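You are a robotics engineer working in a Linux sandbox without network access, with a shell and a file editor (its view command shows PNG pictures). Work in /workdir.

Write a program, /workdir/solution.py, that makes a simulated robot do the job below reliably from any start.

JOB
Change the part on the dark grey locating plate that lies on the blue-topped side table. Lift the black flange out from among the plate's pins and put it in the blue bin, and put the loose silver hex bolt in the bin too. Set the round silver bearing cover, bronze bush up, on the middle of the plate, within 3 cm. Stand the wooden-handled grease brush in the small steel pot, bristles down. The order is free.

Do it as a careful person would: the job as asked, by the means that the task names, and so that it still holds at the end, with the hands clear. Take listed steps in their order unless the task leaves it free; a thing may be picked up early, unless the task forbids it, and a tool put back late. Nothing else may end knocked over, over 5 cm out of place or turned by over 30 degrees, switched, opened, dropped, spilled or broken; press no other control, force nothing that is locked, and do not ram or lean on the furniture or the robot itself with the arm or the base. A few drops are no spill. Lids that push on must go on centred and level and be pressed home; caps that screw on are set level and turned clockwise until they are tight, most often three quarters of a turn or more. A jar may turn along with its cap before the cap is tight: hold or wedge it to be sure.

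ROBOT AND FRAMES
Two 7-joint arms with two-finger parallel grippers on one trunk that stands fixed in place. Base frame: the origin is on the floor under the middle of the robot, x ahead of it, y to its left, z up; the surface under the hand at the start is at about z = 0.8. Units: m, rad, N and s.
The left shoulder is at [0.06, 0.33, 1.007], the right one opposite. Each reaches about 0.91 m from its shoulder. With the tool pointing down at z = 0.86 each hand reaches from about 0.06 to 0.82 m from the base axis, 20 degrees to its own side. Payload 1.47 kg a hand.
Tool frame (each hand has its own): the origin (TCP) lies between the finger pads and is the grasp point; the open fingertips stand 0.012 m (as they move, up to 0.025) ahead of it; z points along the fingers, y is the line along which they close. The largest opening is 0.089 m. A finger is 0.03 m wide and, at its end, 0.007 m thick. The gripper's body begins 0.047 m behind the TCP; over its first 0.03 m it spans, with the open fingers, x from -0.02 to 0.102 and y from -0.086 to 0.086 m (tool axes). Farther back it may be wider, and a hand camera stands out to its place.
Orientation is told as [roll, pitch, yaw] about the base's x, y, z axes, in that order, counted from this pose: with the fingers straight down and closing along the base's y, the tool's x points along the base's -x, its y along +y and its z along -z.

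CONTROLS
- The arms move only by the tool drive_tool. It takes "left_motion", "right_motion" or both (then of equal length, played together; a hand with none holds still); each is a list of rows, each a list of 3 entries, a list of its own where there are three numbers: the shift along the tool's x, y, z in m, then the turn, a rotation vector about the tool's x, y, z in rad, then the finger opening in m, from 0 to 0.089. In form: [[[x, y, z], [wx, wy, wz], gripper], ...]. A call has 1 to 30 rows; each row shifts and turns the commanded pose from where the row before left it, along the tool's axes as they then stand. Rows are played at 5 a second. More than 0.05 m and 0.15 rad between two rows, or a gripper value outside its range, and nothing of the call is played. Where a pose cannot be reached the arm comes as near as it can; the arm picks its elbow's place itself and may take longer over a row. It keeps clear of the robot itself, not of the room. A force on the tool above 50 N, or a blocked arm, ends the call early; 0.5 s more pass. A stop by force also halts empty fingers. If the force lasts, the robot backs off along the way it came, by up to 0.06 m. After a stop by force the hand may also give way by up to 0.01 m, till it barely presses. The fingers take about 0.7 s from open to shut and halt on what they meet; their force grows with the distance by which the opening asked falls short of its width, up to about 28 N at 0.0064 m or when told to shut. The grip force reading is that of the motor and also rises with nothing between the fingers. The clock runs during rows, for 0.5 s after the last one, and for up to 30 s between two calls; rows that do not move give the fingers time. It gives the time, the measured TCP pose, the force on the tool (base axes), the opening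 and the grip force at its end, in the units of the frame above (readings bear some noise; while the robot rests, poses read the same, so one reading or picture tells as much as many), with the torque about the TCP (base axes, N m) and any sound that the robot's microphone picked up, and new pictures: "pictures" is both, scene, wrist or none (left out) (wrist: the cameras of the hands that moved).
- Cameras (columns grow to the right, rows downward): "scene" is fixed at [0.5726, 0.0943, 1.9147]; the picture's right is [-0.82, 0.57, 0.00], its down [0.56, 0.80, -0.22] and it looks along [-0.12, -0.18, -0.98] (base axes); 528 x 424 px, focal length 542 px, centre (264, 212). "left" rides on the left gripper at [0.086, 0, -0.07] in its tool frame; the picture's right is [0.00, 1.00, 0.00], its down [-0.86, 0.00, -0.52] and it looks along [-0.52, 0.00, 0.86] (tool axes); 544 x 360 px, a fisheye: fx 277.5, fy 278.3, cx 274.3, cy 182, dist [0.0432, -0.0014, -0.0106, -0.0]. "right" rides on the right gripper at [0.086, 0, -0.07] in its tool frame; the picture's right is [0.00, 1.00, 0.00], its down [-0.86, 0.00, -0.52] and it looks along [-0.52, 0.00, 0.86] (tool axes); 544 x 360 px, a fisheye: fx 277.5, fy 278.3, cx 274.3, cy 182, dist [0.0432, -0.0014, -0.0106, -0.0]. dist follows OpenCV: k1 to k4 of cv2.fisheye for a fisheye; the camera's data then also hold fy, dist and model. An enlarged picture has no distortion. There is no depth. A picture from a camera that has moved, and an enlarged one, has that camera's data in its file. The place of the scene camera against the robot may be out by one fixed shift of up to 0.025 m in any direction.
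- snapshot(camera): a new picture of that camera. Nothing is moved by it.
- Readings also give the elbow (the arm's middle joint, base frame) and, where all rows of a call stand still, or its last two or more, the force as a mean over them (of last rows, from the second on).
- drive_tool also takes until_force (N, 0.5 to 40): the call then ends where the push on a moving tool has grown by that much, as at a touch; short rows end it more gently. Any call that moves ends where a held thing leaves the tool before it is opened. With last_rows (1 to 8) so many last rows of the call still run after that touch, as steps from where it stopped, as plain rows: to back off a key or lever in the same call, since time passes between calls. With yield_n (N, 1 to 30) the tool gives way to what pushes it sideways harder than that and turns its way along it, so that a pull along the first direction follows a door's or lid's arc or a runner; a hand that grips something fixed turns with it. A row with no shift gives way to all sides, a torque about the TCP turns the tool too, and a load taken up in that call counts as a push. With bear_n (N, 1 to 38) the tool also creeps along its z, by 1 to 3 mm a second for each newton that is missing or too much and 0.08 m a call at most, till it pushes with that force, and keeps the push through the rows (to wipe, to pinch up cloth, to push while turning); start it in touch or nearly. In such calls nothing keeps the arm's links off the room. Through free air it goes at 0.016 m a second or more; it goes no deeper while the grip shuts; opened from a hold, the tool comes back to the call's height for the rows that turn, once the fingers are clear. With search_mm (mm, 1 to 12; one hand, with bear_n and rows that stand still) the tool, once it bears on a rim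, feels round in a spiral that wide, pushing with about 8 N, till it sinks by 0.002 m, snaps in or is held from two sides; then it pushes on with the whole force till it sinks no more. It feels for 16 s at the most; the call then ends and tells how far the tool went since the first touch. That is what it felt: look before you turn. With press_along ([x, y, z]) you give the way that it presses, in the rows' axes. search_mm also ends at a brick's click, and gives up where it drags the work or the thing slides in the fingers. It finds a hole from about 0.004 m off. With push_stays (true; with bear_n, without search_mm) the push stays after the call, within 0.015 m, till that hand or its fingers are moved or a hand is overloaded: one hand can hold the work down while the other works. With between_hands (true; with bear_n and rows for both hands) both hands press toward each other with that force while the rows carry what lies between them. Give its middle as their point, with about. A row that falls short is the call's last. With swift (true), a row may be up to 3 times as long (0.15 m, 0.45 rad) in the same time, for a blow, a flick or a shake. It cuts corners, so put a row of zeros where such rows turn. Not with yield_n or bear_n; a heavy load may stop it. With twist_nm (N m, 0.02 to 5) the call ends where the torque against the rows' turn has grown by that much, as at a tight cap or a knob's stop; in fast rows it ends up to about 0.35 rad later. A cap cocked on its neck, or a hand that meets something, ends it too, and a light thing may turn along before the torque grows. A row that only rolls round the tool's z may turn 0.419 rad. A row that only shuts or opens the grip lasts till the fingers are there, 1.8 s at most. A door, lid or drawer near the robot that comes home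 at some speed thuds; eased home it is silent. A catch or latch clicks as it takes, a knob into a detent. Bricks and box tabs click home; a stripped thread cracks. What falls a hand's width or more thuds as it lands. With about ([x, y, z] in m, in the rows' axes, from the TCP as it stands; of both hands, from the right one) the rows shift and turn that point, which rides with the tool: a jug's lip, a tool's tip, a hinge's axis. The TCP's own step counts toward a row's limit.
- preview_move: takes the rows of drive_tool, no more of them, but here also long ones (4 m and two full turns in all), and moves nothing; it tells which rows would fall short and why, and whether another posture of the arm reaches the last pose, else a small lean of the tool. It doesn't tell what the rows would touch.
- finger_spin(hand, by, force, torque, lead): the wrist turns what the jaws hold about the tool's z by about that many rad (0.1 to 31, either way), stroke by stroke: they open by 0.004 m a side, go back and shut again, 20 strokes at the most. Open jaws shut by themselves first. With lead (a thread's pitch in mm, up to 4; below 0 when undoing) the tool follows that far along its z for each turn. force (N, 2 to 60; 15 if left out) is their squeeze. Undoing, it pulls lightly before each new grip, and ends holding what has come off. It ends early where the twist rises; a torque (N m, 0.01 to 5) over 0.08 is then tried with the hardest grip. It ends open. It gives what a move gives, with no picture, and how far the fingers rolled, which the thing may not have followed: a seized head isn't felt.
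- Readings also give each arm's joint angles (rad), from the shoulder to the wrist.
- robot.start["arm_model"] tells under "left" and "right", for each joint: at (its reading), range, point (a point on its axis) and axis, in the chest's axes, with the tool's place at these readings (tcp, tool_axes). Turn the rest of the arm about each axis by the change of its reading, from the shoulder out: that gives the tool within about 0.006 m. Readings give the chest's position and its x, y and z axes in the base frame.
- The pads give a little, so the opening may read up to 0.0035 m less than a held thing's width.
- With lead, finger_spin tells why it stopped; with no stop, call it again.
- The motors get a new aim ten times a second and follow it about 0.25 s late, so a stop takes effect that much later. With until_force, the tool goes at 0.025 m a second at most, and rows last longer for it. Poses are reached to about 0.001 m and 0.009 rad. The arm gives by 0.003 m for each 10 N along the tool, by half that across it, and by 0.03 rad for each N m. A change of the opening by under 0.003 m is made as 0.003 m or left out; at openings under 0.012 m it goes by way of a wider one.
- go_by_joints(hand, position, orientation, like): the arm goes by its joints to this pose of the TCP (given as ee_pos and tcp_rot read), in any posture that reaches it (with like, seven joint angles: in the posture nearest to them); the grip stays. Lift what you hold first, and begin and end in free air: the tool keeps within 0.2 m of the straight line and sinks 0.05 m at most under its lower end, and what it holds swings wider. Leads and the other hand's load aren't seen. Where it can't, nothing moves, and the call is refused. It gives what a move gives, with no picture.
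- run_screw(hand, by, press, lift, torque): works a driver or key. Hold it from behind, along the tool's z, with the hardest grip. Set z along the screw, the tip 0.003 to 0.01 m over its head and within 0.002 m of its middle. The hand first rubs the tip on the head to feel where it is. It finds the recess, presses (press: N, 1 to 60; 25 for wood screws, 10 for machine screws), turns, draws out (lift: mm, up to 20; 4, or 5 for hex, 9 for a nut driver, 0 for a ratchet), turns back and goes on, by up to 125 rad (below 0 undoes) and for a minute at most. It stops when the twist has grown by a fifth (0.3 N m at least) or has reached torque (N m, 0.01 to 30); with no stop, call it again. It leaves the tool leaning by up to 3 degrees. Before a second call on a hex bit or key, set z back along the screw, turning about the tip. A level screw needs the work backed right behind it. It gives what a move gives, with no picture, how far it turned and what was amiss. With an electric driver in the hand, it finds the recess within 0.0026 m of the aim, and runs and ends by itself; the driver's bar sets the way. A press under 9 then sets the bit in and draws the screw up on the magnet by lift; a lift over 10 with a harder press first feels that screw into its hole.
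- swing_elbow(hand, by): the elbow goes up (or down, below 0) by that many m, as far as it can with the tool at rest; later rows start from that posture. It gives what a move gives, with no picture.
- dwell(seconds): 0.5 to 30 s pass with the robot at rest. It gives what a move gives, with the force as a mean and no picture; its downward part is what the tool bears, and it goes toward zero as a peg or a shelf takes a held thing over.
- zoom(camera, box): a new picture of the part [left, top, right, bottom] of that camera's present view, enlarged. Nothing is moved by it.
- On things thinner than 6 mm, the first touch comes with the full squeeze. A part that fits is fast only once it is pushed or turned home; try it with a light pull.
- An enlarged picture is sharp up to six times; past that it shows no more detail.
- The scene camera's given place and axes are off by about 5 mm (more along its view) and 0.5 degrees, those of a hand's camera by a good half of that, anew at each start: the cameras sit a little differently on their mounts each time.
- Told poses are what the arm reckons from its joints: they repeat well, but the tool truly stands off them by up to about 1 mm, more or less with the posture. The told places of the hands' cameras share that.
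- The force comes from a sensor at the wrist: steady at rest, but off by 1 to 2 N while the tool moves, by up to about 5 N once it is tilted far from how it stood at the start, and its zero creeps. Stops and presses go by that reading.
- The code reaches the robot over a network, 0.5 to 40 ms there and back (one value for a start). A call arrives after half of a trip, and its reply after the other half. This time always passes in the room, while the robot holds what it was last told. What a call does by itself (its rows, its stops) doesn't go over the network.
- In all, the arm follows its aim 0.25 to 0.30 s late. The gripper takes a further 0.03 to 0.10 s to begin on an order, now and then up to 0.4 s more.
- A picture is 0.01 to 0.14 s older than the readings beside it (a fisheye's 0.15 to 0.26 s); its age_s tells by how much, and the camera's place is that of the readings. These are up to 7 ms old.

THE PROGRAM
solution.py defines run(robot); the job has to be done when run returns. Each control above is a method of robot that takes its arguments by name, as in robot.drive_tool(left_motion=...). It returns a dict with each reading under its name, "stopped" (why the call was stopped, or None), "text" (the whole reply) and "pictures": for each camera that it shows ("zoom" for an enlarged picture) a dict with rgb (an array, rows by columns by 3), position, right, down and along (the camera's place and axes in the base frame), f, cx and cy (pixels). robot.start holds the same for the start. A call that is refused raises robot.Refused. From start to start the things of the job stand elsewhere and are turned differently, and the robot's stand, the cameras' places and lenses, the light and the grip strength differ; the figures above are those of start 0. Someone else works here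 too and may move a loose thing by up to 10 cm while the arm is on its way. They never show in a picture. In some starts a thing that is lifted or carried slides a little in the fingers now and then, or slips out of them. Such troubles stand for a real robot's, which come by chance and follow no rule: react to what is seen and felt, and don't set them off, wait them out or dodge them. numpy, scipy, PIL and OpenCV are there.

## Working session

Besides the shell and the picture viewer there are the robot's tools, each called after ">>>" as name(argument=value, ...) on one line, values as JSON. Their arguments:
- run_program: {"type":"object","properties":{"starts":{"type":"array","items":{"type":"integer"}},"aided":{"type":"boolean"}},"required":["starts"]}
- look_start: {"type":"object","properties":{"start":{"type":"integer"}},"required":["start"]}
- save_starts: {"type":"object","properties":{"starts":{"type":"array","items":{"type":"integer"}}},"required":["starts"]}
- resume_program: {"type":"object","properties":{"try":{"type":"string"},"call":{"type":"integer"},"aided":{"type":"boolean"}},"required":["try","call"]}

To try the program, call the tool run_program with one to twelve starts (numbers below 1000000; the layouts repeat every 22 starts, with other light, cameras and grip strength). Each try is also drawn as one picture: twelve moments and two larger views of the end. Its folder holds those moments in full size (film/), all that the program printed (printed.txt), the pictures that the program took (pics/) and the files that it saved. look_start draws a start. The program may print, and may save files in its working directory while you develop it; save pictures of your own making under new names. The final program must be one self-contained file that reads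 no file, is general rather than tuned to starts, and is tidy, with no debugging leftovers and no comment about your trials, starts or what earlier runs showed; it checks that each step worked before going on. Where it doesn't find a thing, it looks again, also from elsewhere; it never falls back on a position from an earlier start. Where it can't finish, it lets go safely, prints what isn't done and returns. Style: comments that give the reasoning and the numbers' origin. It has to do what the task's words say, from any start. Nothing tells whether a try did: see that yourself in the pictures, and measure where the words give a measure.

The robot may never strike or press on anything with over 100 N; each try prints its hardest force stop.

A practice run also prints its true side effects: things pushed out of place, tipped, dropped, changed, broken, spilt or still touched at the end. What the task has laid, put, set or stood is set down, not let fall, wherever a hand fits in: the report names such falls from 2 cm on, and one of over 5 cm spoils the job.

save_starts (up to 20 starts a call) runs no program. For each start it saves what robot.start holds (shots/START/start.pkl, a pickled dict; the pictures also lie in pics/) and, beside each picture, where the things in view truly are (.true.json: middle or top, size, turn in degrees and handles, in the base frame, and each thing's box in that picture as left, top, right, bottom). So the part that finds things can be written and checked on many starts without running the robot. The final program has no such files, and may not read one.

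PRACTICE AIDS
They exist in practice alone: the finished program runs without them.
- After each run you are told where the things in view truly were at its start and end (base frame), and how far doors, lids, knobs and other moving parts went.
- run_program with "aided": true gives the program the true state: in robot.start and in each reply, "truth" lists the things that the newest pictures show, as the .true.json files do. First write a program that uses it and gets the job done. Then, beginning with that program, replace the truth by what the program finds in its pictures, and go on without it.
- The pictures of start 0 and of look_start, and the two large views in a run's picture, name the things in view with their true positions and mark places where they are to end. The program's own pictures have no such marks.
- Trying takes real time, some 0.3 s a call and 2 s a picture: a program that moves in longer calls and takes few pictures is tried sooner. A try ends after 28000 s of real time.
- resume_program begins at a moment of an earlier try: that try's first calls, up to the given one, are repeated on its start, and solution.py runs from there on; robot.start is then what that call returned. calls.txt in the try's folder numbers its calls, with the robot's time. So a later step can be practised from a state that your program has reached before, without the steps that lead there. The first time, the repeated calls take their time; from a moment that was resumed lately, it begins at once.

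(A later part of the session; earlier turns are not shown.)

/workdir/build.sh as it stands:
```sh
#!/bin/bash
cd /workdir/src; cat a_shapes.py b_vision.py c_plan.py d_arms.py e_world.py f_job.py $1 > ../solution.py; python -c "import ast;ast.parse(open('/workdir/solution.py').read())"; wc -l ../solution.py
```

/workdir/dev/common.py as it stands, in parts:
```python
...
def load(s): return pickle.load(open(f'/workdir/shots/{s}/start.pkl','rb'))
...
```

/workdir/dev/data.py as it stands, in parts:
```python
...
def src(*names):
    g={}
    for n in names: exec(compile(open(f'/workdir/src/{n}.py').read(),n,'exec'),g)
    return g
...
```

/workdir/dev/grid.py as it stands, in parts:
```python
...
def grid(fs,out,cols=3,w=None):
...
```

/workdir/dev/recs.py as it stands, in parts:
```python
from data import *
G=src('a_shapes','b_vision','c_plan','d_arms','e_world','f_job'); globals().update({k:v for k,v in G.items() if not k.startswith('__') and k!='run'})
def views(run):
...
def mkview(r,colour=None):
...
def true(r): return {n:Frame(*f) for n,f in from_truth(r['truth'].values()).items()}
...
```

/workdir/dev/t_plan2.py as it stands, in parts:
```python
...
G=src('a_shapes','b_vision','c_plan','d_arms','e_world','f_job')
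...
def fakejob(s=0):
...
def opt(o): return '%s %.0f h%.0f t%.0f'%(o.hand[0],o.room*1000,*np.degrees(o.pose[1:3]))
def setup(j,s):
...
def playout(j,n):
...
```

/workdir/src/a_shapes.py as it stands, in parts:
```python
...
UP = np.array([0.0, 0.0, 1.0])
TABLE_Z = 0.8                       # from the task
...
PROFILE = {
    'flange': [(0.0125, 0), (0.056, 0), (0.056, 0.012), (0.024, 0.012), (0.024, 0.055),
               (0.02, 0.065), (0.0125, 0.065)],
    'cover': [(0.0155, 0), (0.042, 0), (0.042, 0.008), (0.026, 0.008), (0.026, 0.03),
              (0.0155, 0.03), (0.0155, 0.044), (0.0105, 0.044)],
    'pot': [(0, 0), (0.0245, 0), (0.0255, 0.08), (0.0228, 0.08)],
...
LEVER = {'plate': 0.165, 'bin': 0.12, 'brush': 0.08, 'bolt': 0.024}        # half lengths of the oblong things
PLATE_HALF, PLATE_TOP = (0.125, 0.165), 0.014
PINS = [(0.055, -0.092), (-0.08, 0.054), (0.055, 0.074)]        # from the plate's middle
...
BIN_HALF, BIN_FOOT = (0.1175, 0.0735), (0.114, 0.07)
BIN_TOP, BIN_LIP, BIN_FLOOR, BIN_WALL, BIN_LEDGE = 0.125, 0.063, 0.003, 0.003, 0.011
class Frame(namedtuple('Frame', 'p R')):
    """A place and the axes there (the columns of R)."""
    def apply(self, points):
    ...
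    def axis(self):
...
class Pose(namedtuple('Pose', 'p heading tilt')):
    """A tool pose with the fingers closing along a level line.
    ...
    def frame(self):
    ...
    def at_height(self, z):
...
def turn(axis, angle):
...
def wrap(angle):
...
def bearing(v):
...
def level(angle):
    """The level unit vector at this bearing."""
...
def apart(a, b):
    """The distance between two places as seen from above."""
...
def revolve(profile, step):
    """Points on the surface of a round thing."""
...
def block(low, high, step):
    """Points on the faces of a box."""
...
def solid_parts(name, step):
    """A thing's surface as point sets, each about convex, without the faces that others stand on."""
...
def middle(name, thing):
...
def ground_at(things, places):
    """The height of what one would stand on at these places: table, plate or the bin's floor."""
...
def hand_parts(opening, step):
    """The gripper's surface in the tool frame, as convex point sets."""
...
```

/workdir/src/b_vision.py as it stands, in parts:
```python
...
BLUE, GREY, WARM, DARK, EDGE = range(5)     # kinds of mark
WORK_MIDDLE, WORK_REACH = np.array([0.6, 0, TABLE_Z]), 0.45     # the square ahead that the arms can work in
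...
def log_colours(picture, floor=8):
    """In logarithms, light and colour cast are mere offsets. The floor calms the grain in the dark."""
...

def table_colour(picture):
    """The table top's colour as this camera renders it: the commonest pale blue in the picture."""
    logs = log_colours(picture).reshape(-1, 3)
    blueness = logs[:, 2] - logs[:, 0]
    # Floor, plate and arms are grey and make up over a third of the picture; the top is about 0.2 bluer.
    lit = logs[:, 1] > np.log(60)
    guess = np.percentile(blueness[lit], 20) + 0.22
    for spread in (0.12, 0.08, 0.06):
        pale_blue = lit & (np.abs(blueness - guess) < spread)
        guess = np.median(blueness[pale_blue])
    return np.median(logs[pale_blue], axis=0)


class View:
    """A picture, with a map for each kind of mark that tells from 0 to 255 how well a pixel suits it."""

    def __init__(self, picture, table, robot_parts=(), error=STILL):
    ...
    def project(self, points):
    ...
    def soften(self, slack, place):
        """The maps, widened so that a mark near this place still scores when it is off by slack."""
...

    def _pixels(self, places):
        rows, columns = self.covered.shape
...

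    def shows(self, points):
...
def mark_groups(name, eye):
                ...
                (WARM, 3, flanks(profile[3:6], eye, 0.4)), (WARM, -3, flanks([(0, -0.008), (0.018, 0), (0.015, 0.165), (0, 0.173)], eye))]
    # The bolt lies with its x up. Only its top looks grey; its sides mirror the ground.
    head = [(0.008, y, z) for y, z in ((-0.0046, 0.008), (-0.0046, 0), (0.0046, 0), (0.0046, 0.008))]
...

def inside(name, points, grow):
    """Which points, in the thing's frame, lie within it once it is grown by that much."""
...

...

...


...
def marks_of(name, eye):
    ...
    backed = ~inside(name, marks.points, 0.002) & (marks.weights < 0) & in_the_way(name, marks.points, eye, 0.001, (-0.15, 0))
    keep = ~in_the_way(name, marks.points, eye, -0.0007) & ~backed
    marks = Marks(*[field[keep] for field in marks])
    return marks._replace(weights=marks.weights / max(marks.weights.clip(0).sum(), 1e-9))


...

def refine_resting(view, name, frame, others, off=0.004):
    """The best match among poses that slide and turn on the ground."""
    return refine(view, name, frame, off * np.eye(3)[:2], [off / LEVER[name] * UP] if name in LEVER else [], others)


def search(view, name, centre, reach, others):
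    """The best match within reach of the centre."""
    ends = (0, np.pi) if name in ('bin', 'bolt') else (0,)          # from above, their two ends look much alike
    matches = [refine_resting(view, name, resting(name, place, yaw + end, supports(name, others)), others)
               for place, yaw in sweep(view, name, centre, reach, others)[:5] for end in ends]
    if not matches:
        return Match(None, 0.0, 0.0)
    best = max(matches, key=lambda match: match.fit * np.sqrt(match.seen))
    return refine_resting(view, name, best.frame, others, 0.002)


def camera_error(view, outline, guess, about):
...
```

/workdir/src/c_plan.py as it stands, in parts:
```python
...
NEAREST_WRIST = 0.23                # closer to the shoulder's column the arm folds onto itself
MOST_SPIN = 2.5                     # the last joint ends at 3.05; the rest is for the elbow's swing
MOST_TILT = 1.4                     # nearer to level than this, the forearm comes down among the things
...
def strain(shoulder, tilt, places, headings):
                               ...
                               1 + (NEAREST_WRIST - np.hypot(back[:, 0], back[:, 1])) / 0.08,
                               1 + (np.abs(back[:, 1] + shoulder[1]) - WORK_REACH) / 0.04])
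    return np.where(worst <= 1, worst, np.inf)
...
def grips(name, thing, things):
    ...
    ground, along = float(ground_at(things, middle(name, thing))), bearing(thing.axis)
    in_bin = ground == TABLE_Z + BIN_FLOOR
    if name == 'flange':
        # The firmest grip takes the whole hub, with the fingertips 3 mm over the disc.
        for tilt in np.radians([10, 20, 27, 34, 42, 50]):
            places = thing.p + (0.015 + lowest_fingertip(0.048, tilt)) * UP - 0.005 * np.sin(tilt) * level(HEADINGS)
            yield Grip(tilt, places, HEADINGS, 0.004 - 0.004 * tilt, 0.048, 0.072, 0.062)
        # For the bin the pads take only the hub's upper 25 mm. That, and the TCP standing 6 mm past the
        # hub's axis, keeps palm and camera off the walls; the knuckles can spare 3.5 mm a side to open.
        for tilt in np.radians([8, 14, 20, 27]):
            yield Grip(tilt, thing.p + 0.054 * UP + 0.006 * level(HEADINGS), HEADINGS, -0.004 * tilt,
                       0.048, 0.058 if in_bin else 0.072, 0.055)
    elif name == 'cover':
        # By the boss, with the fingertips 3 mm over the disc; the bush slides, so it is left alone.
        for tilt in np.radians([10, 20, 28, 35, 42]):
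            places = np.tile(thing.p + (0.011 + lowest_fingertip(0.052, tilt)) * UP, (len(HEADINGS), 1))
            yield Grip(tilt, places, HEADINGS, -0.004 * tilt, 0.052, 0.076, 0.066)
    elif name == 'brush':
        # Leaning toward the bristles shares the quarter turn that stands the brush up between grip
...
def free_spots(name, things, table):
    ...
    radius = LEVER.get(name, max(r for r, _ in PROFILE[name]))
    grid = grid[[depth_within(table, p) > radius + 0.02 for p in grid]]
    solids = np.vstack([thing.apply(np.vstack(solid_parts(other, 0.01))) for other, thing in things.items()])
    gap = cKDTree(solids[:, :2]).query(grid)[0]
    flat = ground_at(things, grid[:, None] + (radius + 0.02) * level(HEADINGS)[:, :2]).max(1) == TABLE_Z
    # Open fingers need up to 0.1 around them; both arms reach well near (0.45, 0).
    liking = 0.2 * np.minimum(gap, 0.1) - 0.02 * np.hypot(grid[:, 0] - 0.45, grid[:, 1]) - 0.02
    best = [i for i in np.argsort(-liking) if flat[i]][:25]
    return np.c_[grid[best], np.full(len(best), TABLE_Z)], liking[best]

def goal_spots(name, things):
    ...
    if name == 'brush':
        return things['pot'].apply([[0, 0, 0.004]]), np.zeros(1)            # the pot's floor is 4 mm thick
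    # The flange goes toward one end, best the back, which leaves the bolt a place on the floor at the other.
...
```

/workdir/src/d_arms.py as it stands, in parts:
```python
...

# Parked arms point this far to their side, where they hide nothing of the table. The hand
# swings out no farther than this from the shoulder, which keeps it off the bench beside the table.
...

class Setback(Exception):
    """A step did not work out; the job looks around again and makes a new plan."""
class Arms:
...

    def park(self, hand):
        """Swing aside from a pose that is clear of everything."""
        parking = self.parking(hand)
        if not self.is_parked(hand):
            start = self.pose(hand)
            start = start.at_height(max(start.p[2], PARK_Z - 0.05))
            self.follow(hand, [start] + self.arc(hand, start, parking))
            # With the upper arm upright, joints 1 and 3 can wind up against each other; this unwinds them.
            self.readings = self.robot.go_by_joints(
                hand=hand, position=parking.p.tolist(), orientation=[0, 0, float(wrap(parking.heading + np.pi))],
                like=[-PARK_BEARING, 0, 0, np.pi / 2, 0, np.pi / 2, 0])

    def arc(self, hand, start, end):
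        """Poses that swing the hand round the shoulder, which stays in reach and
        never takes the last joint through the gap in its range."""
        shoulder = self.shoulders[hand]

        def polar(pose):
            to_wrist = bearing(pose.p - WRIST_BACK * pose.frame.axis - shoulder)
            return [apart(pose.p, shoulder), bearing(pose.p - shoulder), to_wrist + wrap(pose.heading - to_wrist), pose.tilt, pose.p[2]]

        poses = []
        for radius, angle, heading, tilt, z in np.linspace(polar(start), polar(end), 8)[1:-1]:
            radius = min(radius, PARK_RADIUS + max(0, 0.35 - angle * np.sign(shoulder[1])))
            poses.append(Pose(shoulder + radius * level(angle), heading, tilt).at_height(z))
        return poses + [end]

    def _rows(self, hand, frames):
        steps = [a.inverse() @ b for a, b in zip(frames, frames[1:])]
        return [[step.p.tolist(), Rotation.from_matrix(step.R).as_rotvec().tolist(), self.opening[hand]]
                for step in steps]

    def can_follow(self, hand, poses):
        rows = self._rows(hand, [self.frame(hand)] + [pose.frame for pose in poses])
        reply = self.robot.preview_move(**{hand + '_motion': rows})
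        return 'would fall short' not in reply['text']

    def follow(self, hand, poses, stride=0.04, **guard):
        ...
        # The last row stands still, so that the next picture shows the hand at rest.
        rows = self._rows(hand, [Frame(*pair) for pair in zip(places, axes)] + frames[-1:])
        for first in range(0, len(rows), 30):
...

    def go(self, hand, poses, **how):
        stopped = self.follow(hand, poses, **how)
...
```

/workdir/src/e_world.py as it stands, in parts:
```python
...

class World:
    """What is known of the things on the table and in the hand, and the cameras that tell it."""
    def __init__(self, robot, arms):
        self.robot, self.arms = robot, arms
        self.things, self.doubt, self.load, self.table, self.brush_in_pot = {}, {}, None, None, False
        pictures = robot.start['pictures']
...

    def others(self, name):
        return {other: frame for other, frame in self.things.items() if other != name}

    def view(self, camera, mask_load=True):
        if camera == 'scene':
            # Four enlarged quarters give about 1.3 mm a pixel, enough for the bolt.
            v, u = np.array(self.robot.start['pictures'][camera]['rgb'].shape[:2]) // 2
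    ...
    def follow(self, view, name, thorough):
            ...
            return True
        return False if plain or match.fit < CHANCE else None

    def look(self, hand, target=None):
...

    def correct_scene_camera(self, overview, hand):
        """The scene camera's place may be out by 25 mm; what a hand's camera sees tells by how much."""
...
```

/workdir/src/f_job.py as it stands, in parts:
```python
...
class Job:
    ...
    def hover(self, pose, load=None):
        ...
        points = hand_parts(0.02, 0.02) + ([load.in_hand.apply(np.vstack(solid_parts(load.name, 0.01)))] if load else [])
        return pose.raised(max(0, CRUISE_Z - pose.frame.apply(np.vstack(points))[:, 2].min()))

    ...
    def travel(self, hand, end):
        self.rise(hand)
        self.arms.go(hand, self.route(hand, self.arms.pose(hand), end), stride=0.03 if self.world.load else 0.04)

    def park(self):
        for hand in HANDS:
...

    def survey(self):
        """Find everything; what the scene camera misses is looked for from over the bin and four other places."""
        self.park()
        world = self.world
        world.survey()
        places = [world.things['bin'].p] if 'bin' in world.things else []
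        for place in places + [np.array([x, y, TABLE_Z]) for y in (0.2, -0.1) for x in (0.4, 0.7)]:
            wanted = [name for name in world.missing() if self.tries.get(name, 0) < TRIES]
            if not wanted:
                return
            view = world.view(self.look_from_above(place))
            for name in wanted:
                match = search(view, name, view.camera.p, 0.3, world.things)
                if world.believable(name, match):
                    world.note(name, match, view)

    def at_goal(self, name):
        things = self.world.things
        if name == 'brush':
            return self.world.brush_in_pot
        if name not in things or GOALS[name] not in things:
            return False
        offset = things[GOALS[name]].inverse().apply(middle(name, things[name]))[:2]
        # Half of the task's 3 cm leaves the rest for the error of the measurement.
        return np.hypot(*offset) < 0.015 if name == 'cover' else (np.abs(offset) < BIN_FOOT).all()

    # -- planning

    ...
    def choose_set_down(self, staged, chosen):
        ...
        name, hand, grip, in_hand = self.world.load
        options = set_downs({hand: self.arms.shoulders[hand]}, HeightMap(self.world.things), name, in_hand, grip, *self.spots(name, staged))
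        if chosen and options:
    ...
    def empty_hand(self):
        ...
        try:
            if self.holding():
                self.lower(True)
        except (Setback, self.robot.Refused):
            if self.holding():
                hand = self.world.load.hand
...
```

View /workdir/view/g.png

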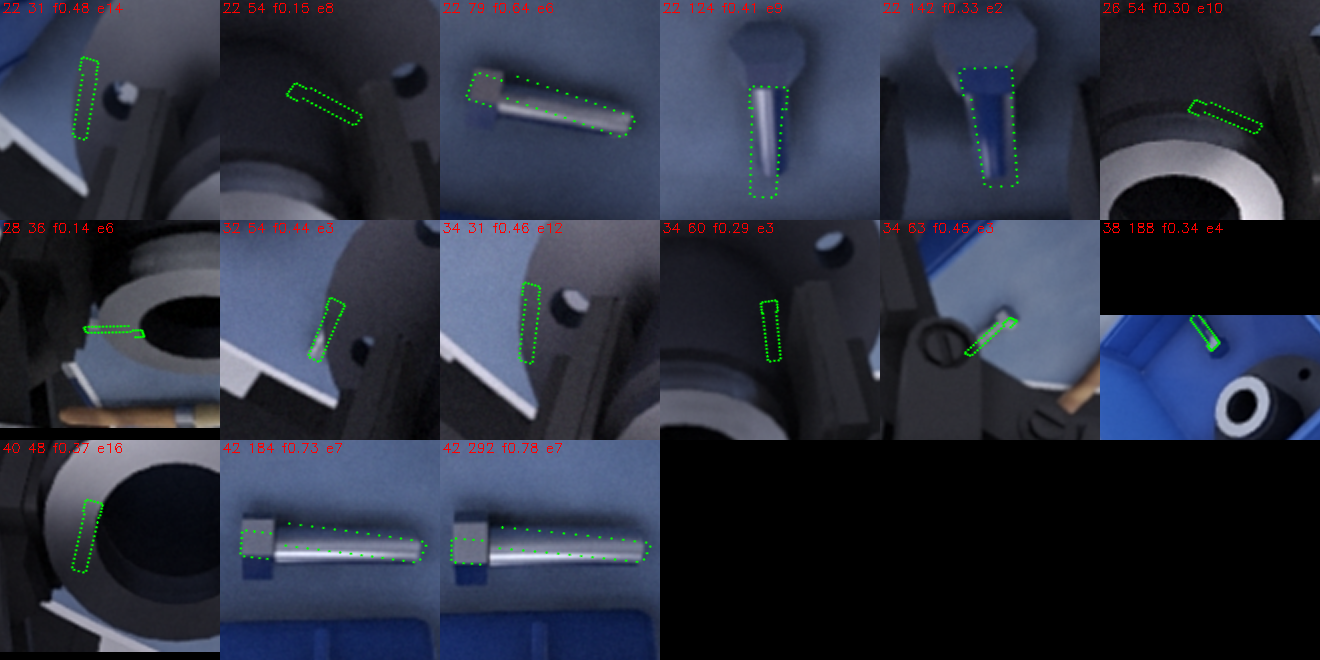

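```bash
cd /workdir && cat > dev/ed.py <<'E'
def sub(f,a,b):
    f='/workdir/src/'+{'a':'a_shapes','b':'b_vision','c':'c_plan','d':'d_arms','e':'e_world','f':'f_job','z':'z_spy'}[f]+'.py'
    s=open(f).read()
    if isinstance(a,tuple):
        assert s.count(a[0])==1,(a,s.count(a[0])); i=s.index(a[0]); a=s[i:s.index(a[1],i+1)] if a[1] else s[i:]
    assert s.count(a)==1,(f,a,s.count(a)); open(f,'w').write(s.replace(a,b))
E
cd dev; python - <<'E'
from ed import sub
sub('b',("def table_colour","class View"),'''def table_colour(picture):
    """The table top's colour as this camera renders it."""
    view = View(picture, 0)
    ahead = block((0.3, -0.2, TABLE_Z), (0.9, 0.25, TABLE_Z), 0.005)
    logs = log_colours(picture)[view.pixels(view.project(ahead[view.shows(ahead)]))]
    logs = logs[logs[:, 1] > np.log(60)]
    blueness = logs[:, 2] - logs[:, 0]
    # Straight ahead of the robot, about a third is greyer than the top (plate, arms) and a seventh is bluer (bin).
    guess = np.percentile(blueness, 57)
    for _ in range(3):
        top = np.abs(blueness - guess) < 0.06
        guess = np.median(blueness[top])
    return np.median(logs[top], axis=0)


''')
s=open('/workdir/src/b_vision.py').read().replace('_pixels(','pixels('); open('/workdir/src/b_vision.py','w').write(s)
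sub('b',("    # The bolt lies with its x up.","def inside"),'''    # The bolt lies with its x up and its tip 3 mm down. It looks grey only where it mirrors the ceiling:
    # on the head's top, and on the shank in a band half way between its top and the side that faces the eye.
    def band(path, step):
        path = np.array(path) @ turn('z', bearing(eye) / 2).T
        return lines(path - np.outer(path[:, 2] / 0.048, [0.003, 0, 0]), step=step)

    head = [(0.008, y, z) for y, z in ((-0.0046, 0.008), (-0.0046, 0), (0.0046, 0), (0.0046, 0.008))]
    shank = [(0.003, y, z) for y, z in ((-0.004, 0.01), (-0.004, 0.048), (0.004, 0.048), (0.004, 0.01))]
    around = [(0.005, y, z) for y, z in ((0.009, 0.012), (0.009, 0.054), (-0.009, 0.054), (-0.009, 0.012))]
    behind = [(0.005, y, z) for y, z in ((0.013, 0.008), (0.008, -0.007), (-0.008, -0.007), (-0.013, 0.008))]
    return [(EDGE, 2, lines(head, step=0.002)), (EDGE, 3, band(shank, 0.003)),
            (GREY, 1.5, lines([(0.008, -0.004, 0.004), (0.008, 0.004, 0.004)], step=0.001)),
            (GREY, 3, band([(0.005, 0, 0.01), (0.005, 0, 0.047)], 0.002)),
            (GREY, -3, band(around, 0.003)), (GREY, -2, lines(behind, step=0.003))]


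''')
sub('b',"""    keep = ~in_the_way(name, marks.points, eye, -0.0007) & ~backed
""","""    keep = ~backed & (~in_the_way(name, marks.points, eye, -0.0007) | (name == 'bolt'))     # the bolt's marks face the eye
""")
sub('b',("def refine_resting","def search"),'''def refine_resting(view, name, frame, others, off=0.004):
    """The best match among poses that slide and turn on the ground."""
    slides = off * np.eye(3)[:2]
    match = refine(view, name, frame, slides, [off / LEVER[name] * UP] if name in LEVER else [], others)
    if name not in ('flange', 'cover') or match.seen < 0.7:
        return match
    # After a fall these two may lean on something. The picture leaves their distance open; the ground settles it.
    leaning = refine(view, name, match.frame, 1.5 * slides, 0.15 * np.eye(3)[:2], others)
    if leaning.fit < match.fit + 0.06:
        return match
    rim, sight = leaning.frame.apply(ring(*PROFILE[name][1])[0]), view.camera.p - middle(name, leaning.frame)
    lift = (ground_at(others, rim) - rim[:, 2]).max()
    return leaning._replace(frame=Frame(leaning.frame.p + lift * sight / sight[2], leaning.frame.R))


''')
sub('c',("        # The firmest grip takes","    elif name == 'brush':"),'''        # The firmest grip takes the whole hub, with the fingertips 3 mm over the disc.
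        for tilt in np.radians([10, 20, 27, 34, 42, 50]):
            hub = thing.apply([0, 0, 0.015 + raised + lowest_fingertip(0.048, tilt)])
            yield Grip(tilt, hub - 0.005 * np.sin(tilt) * level(HEADINGS), HEADINGS, 0.004 - 0.004 * tilt, 0.048, 0.072, 0.062)
        # For the bin the pads take only the hub's upper 25 mm. That, and the TCP standing 6 mm past the
        # hub's axis, keeps palm and camera off the walls; the knuckles can spare 3.5 mm a side to open.
        places = thing.apply([0, 0, max(0.054, 0.042 + raised)]) + 0.006 * level(HEADINGS)
        for tilt in np.radians([8, 14, 20, 27]):
            yield Grip(tilt, places, HEADINGS, -0.004 * tilt, 0.048, 0.058 if in_bin else 0.072, 0.055)
    elif name == 'cover':
        # By the boss, with the fingertips 3 mm over the disc; the bush slides, so it is left alone.
        for tilt in np.radians([10, 20, 28, 35, 42]):
            boss = thing.apply([0, 0, 0.011 + raised + lowest_fingertip(0.052, tilt)])
            yield Grip(tilt, np.tile(boss, (len(HEADINGS), 1)), HEADINGS, -0.004 * tilt, 0.052, 0.076, 0.066)
''')
sub('c',"""    in_bin = ground == TABLE_Z + BIN_FLOOR
""","""    in_bin = ground == TABLE_Z + BIN_FLOOR
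    raised = 0.04 * np.hypot(*thing.axis[:2])           # a leaning disc is this much higher under an open finger
""")
sub('c',("    grid = grid[[depth_within","    solids ="),"""    depth = np.array([depth_within(table, p) for p in grid])
""")
sub('c',("    # Open fingers need up to 0.1","    return np.c_[grid[best]"),"""    # Open fingers need up to 0.1 around them, a thing that falls may bounce as far, and both arms reach well near (0.45, 0).
    liking = 0.2 * np.minimum(gap, 0.1) + 0.1 * np.minimum(depth, 0.12) - 0.02 * np.hypot(grid[:, 0] - 0.45, grid[:, 1]) - 0.032
    best = [i for i in np.argsort(-liking) if flat[i] and depth[i] > radius + 0.02][:25]
""")
sub('c',"""                               1 + (np.abs(back[:, 1] + shoulder[1])""","""                               1 + (NEAREST_OTHER - np.hypot(back[:, 0], back[:, 1] + 2 * shoulder[1])) / 0.08,
                               1 + (np.abs(back[:, 1] + shoulder[1])""")
sub('c',"MOST_SPIN =","NEAREST_OTHER = 0.18                # closer to the other shoulder's column the arms meet\nMOST_SPIN =")
sub('d',("# Parked arms point","class Setback"),'''# Parked arms point this far to their side, where they hide nothing of the table. Beside the table the hand
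# keeps within this radius of the shoulder: the gearbox on the bench there begins at 0.6, and the camera adds 0.11.
PARK_BEARING, PARK_RADIUS, PARK_Z = 1.15, 0.43, 1.12


''')
sub('d',("    def park(self","    def _rows"),'''    def park(self, hand):
        """Swing aside from a pose that is clear of everything."""
        parking = self.parking(hand)
        for _ in range(3):
            if self.is_parked(hand):
                return
            self.follow(hand, self.arc(hand, self.pose(hand), parking))
            # With the upper arm upright, joints 1 and 3 can wind up against each other. Going by
            # joints unwinds them; it swings wide, so it is done only once the hand is there.
            if self.is_parked(hand):
                self.readings = self.robot.go_by_joints(
                    hand=hand, position=parking.p.tolist(), orientation=[0, 0, float(wrap(parking.heading + np.pi))],
                    like=[-PARK_BEARING, 0, 0, np.pi / 2, 0, np.pi / 2, 0])

    def arc(self, hand, start, end):
        """Poses that swing the hand round the shoulder, which stays in reach and
        never takes the last joint through the gap in its range."""
        shoulder = self.shoulders[hand]

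        def wrist(pose):
            return pose.p - WRIST_BACK * pose.frame.axis

        def polar(pose):
            to_wrist = bearing(wrist(pose) - shoulder)
            return [apart(pose.p, shoulder), apart(wrist(pose), shoulder), bearing(pose.p - shoulder),
                    to_wrist + wrap(pose.heading - to_wrist), pose.tilt, pose.p[2]]

        poses = []
        for radius, wrist_radius, angle, heading, tilt, z in np.linspace(polar(start), polar(end), 10)[1:-1]:
            pose = Pose(shoulder + radius * level(angle), heading, tilt).at_height(z)
            limit = PARK_RADIUS + 1.5 * max(0, 0.1 - angle * np.sign(shoulder[1]))
            excess = max(0, radius - limit, apart(wrist(pose), shoulder) - np.clip(wrist_radius, PARK_RADIUS, limit))
            poses.append(pose._replace(p=pose.p - excess * level(angle)))
        return poses + [end]

''')
sub('d',("        rows = self._rows(hand, [Frame(*pair)","    def go(self"),'''        frames = [Frame(*pair) for pair in zip(places, axes)] + frames[-1:]
        for first in range(0, len(frames) - 1, 30):
            leg = frames[first:first + 31]
            self.readings = self.robot.drive_tool(**{hand + '_motion': self._rows(hand, leg)}, **guard)
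            if self.readings['stopped']:
                return self.readings['stopped']
            # Taking up the flange's 12 N bends the arm by 4 mm; more than twice that is a miss.
            shift, spin, _ = self._rows(hand, [self.frame(hand), leg[-1]])[0]
            if np.linalg.norm(shift) > 0.009 or np.linalg.norm(spin) > 0.08:
                return 'the pose was not reached'
        return None

''')
sub('e',"""        return False if plain or match.fit < CHANCE else None
""","""        # The bolt may mirror the bin and so fit poorly even in plain view.
        return False if match.fit < CHANCE or (plain and name != 'bolt') else None
""")
sub('e',("    def others(self","    def view(self"),'''    def others(self, name):
        """All that stands or lies about, but for this thing."""
        things = dict(self.things, brush=self.standing_brush) if self.standing_brush else self.things
        return {other: frame for other, frame in things.items() if other != name}

''')
sub('e',"self.things, self.doubt, self.load, self.table, self.brush_in_pot = {}, {}, None, None, False","self.things, self.doubt, self.last_seen = {}, {}, {}\n        self.load = self.table = self.standing_brush = None")
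sub('e',("    def survey(self","    def correct_scene"),'''    def survey(self):
        """Find everything anew in the scene camera. Gives that view."""
        view = self.view('scene')
        self.table = table_outline(view)
        self.last_seen, self.things, self.standing_brush = self.things, {}, None
        self.find_missing(view, WORK_MIDDLE, WORK_REACH)
        return view

    def find_missing(self, view, centre, reach):
        for name in THINGS:
            if name not in self.missing():
                continue
            match = search(view, name, centre, reach, self.others(name))
            if name in self.last_seen:
                brush = name == 'pot' and brush_in(self.last_seen[name], view)
                stayed = refine_resting(view, name, self.last_seen[name], dict(self.things, brush=brush) if brush else self.others(name))
                if self.believable(name, stayed) and stayed.fit > match.fit - 0.05:
                    match, self.things[name] = stayed, self.last_seen[name]
            if self.believable(name, match):
                self.note(name, match, view)
                if name == 'pot' and 'brush' not in self.things:
                    self.standing_brush = brush_in(match.frame, view)

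    def missing(self):
        return [name for name in THINGS if name not in self.others(None)]

''')
sub('e',"class World:",'''def brush_in(pot, view):
    """The brush, if it stands in this pot: its wood then covers a third of the mouth or more."""
    mouth = pot.apply(revolve([(0, 0.08), (0.0228, 0.08)], 0.002))
    wood = view.read(view.soften(0.001, mouth[0]), mouth, UP, WARM) * view.shows(mouth)
    return Frame(pot.p + POT_FLOOR * UP, np.eye(3)) if wood.mean() > 0.12 else None


class World:''')
sub('a',"PLATE_HALF, PLATE_TOP =","POT_FLOOR = 0.004\nPLATE_HALF, PLATE_TOP =")
sub('c',"things['pot'].apply([[0, 0, 0.004]]), np.zeros(1)            # the pot's floor is 4 mm thick","things['pot'].apply([[0, 0, POT_FLOOR]]), np.zeros(1)")
sub('f',("            wanted = [name for name in world.missing()","    def at_goal"),'''            if all(self.tries.get(name, 0) >= TRIES for name in world.missing()):
                return
            view = world.view(self.look_from_above(place))
            world.find_missing(view, view.camera.p, 0.3)

''')
sub('f',"return self.world.brush_in_pot","return self.world.standing_brush is not None")
sub('f',"        return pose.raised(max(0, CRUISE_Z - pose","        cruise = CRUISE_Z + (0.045 if self.world.standing_brush else 0)         # it stands that much taller than the bin\n        return pose.raised(max(0, cruise - pose")
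sub('f',"HeightMap(self.world.things), name, in_hand","HeightMap(self.world.others(name)), name, in_hand")
sub('f',"""        self.rise(hand)
        return plan.staged
""",'''        self.lift()
        return plan.staged

    def lift(self):
        """Near the table's edge the load first goes inward, low down, so that a slip would leave it on the table."""
        name, hand, grip, in_hand = self.world.load
        here = self.arms.pose(hand).raised(0.02)
        steps = np.arange(7) * 0.02
        shifts = (steps[:, None, None] * level(HEADINGS)).reshape(-1, 3)
        poses = here.tilt, here.p + shifts, np.full(len(shifts), here.heading)
        points = np.vstack(hand_parts(grip.width, 0.004) + [in_hand.apply(part) for part in solid_parts(name, 0.003)])
        room = HeightMap(self.world.others(name)).room(points, *poses)
        free = (room >= np.clip(room[0], ROOMY, 0.014)) & np.isfinite(strain(self.arms.shoulders[hand], *poses))
        centre = middle(name, here.frame @ in_hand)
        inward = max([np.zeros(3), *shifts[np.logical_and.accumulate(free.reshape(len(steps), -1)).ravel()]],
                     key=lambda shift: min(depth_within(self.world.table, centre + shift), 0.14) - 0.2 * np.linalg.norm(shift))
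        there = here._replace(p=here.p + inward)
        self.arms.go(hand, [here, there, self.hover(there)], stride=0.025)
''')
sub('f',"""        try:
            if self.holding():
                self.lower(True)
""","""        if self.world.load:                 # a stop may have halted the fingers part way
            self.arms.set_fingers(self.world.load.hand, 0.0)
        try:
            if self.holding():
                self.lower(True)
""")
E
sed -i 's/    if np.cos(y-yaw_of.*$/    y=y+np.pi*(np.cos(y-yaw_of("bolt",things(r)["bolt"]))<0); y+=np.radians(-8) if r["truth"]["bolt"]["yaw"]==-90 else wrap(yaw_of("bolt",things(r)["bolt"])-y)\n    if r["load"]: continue/' t_bolt.py; python t_bolt.py
cat > t_lean.py <<'E'
from recs import *
rows=[]
for d in sorted(glob.glob('/workdir/runs/009*'))[5:-1]:
    for r in views(d.split('/')[-1])[2:45]:
        if r['load']: continue
        T=true(r); v=mkview(r)
        for n in('flange','cover'):
            if n not in r['things']: continue
            O={k:f for k,f in things(r).items() if k!=n}
            m=refine_resting(v,n,resting(n,r['truth'][n]['centre'],0,O),O); m=refine_resting(v,n,m.frame,O,.002)
            if m.seen<.5: continue
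            t=np.degrees(np.arccos(min(1,m.frame.axis[2]))); rows.append(t)
            if t>1 or r['truth'][n]['tilt']>3 and r['n']<100: print(d[-2:],r['n'],r['cam'],n,'fit %.2f seen %.2f tilt %.0f/%.0f dir %.0f'%(m.fit,m.seen,t,r['truth'][n]['tilt'],np.degrees(bearing(m.frame.axis))),((middle(n,m.frame)-r['truth'][n]['centre'])*1000).round())
print(len(rows))
E
python t_lean.py
```

```text
scene 21 fit [0.57 0.71 0.78] err [1.8 3.2 3.9] yaw [1.1 2.2 3.1]
0.0 near1 2 fit [0.76 0.76 0.77] err [3.  4.3 4.7] yaw [3.  3.8 4. ]
0.6 near0 10 fit [0.33 0.67 0.77] err [1.4 2.2 2.5] yaw [0.6 0.9 1.4]
0.6 near1 17 fit [0.36 0.53 0.81] err [1.7 3.6 9. ] yaw [ 1.1  5.5 11.9]
0.8 near0 24 fit [0.68 0.75 0.82] err [0.7 2.  2.4] yaw [1.3 2.5 3.4]
0.8 near1 10 fit [0.8  0.81 0.83] err [1.  1.4 1.4] yaw [0.3 1.5 1.8]
4
42 40 left flange fit 0.56 seen 1.00 tilt 0/13 dir 0 [ -3.   8. -12.]
42 42 left flange fit 0.47 seen 1.00 tilt 0/13 dir 0 [ -5.  10. -12.]
42 44 left flange fit 0.38 seen 0.64 tilt 25/13 dir 123 [13. -8. 11.]
42 55 scene flange fit 0.81 seen 1.00 tilt 13/13 dir 90 [ 2.  1. -1.]
42 58 left flange fit 0.56 seen 1.00 tilt 0/13 dir 0 [ -3.   7. -12.]
42 60 left flange fit 0.47 seen 1.00 tilt 0/13 dir 0 [ -6.   9. -12.]
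42 62 left flange fit 0.34 seen 0.63 tilt 23/13 dir 127 [15. -6. 12.]
42 73 scene flange fit 0.81 seen 1.00 tilt 13/13 dir 90 [ 2.  1. -1.]
42 76 left flange fit 0.53 seen 1.00 tilt 0/13 dir 0 [ -4.   6. -12.]
42 78 left flange fit 0.51 seen 0.97 tilt 15/13 dir 76 [-1. -1.  1.]
42 89 scene flange fit 0.81 seen 1.00 tilt 13/13 dir 91 [ 2.  1. -1.]
42 92 left flange fit 0.54 seen 1.00 tilt 0/13 dir 0 [ -3.  10. -12.]
42 94 left flange fit 0.49 seen 1.00 tilt 0/13 dir 0 [ -5.  12. -12.]
42 96 left flange fit 0.33 seen 0.92 tilt 0/13 dir 0 [  2.  -7. -12.]
42 105 left flange fit 0.54 seen 0.98 tilt 17/13 dir 89 [ 2. -3.  3.]
42 116 scene flange fit 0.81 seen 1.00 tilt 13/13 dir 91 [ 2.  1. -1.]
42 132 scene flange fit 0.81 seen 1.00 tilt 13/13 dir 90 [ 2.  1. -1.]
141
```

```bash
cd /workdir/dev; python - <<'E'
from ed import sub
sub('b',"match.frame, 1.5 * slides, 0.15","match.frame, 0.006 * np.eye(3), 0.15")
E
python t_lean.py | cut -c1-70 | awk 'NR<12 || $1!=42' & 
python - <<'E'
from t_plan2 import *
j=fakejob(); rng=np.random.default_rng(0); o=[]
for s in (0,1,2,3,5,6,8,9,11,12,16,20):
    T=setup(j,s); x=rng.uniform(-.03,.03); T['flange']=G['Frame'](T['bin'].apply([x,0,.003]),np.eye(3))
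    o.append('%d %.0f %s'%(s,x*1000,playout(j,'bolt')))
print('\n'.join(o))
E
wait
```

```text
38 25 right flange fit 0.74 seen 0.76 tilt 1/0 dir -9 [-2. -1.  2.]
42 25 right flange fit 0.77 seen 0.75 tilt 1/0 dir 29 [-0.  0.  2.]
42 40 left flange fit 0.69 seen 1.00 tilt 13/13 dir 93 [ 1. -1. -1.]
42 42 left flange fit 0.65 seen 0.97 tilt 14/13 dir 88 [ 0. -0. -0.]
42 44 left flange fit 0.66 seen 0.70 tilt 13/13 dir 91 [ 0. -1. -0.]
42 55 scene flange fit 0.81 seen 1.00 tilt 13/13 dir 90 [ 2.  1. -1.]
42 58 left flange fit 0.71 seen 1.00 tilt 14/13 dir 88 [ 1. -1.  0.]
42 60 left flange fit 0.65 seen 0.97 tilt 13/13 dir 87 [ 0. -1. -1.]
42 62 left flange fit 0.53 seen 0.73 tilt 14/13 dir 108 [ 5. -1.  2.]
42 73 scene flange fit 0.82 seen 1.00 tilt 13/13 dir 90 [ 2.  1. -1.]
42 76 left flange fit 0.67 seen 1.00 tilt 12/13 dir 86 [ 0. -1. -1.]
141
0 8 ['bol* l 6 h270 t-5>20 h-50 t-5', 'bol l 20 h-125 t-5>4 h-30 t-5 x-77']
1 -14 ['bol* r 20 h360 t0>20 h40 t0', 'bol l 20 h-140 t-20>4 h-80 t-20 x70']
2 -28 ['bol r 20 h375 t0>6 h-170 t0 x63']
3 -29 ['bol l 20 h360 t0>6 h-110 t0 x63']
5 19 ['bol l 8 h210 t-10>8 h40 t-10 x-77']
6 25 ['bol l 20 h360 t0>10 h0 t0 x-70']
8 6 ['bol* r 20 h360 t0>20 h40 t0', 'bol l 20 h40 t30>4 h0 t30 x-77']
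9 14 ['bol l 20 h180 t0>8 h-100 t0 x-77']
11 3 ['bol* r 20 h360 t0>20 h20 t0', 'bol l 20 h20 t0>2 h-40 t0 x-84']
12 26 ['bol r 20 h360 t0>10 h60 t0 x-70']
16 19 ['bol r 20 h390 t30>6 h70 t30 x-77']
20 -30 ['bol* l 14 h270 t-30>20 h80 t-30', 'bol l 14 h-10 t0>4 h0 t0 x56']
```

```bash
cd /workdir/dev; python - <<'E'
from ed import sub
sub('f',"        self.set_down, self.staged = set(), set()\n","        self.staged = set()\n")
sub('f',"        self.set_down.discard(name)\n","        self.staged.discard(name)\n")
sub('f',("        staged = self.lower(self.take(name))","        self.let_go()"),"""        if self.lower(self.take(name)):
            self.staged.add(name)
""")
sub('f',('        """A thing that has fallen into its place',"    def next_thing"),"""        return [name for name in self.order if not self.at_goal(name)]

""")
sub('f',("        # Half of the task's 3 cm","    # -- planning"),"""        if name == 'cover':                 # half of the task's 3 cm leaves the rest for the error of the measurement
            return np.hypot(*offset) < 0.015
        if name == 'flange' and abs(offset[0]) < 0.012 and not self.at_goal('bolt'):
            return False                    # in the bin's very middle it leaves the hand no room to lay the bolt down
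        return (np.abs(offset) < BIN_FOOT).all()

""")
sub('f',"was not seen set down in its place","was not seen in its place")
E
cd ..; ./build.sh z_spy.py; cd dev; python - <<'E'
from t_plan2 import *
j=fakejob()
for s in (0,1,5,16,18):
  for n in ('flange','bolt','cover','brush'):
    T=setup(j,s); p=j.plan(n); h=p.pick.hand
    j.world.load=G['Load'](n,h,p.grip,G['as_gripped'](n,p.pick.pose.frame,T.pop(n)))
    j.arms.pose=lambda h:p.pick.pose; j.arms.go=lambda h,poses,**k:print(s,n,opt(p.pick),(poses[1].p-poses[0].p).round(3)[:2],end=' | ')
    j.lift(); j.world.load=None; del j.arms.pose
  print()
from recs import views
r=views('009_start23')[3]; print(r['table'].reshape(-1,2).min(0),r['table'].reshape(-1,2).max(0),r['things']['plate'][0])
E
```

```text
1496 ../solution.py
0 flange r 20 h0 t27 [0. 0.] | 0 bolt l 6 h270 t-5 [ 0.087 -0.05 ] | 0 cover r 20 h20 t10 [0.03  0.052] | 0 brush l 8 h360 t40 [0. 0.] | 
1 flange r 20 h0 t27 [0. 0.] | 1 bolt l 20 h360 t0 [0.08 0.  ] | 1 cover r 20 h10 t10 [0.  0.1] | 1 brush l 20 h360 t20 [0.104 0.06 ] | 
5 flange r 20 h20 t14 [0. 0.] | 5 bolt r 6 h180 t-30 [ 0.06  -0.104] | 5 cover r 20 h10 t10 [-0.017  0.098] | 5 brush l 20 h360 t20 [0.092 0.077] | 
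16 flange r 20 h0 t27 [0. 0.] | 16 bolt l 20 h210 t-20 [0.02 0.  ] | 16 cover l 20 h-40 t10 [0. 0.] | 16 brush l 20 h360 t40 [0.056 0.021] | 
18 flange r 14 h50 t42 [0. 0.] | 18 bolt l 20 h360 t0 [0.08 0.  ] | 18 cover r 20 h20 t10 [-0.06   0.104] | 18 brush l 20 h360 t40 [0.087 0.05 ] | 
[ 0.324 -0.256] [0.992 0.316] [ 0.77782325 -0.04889638  0.8       ]
```

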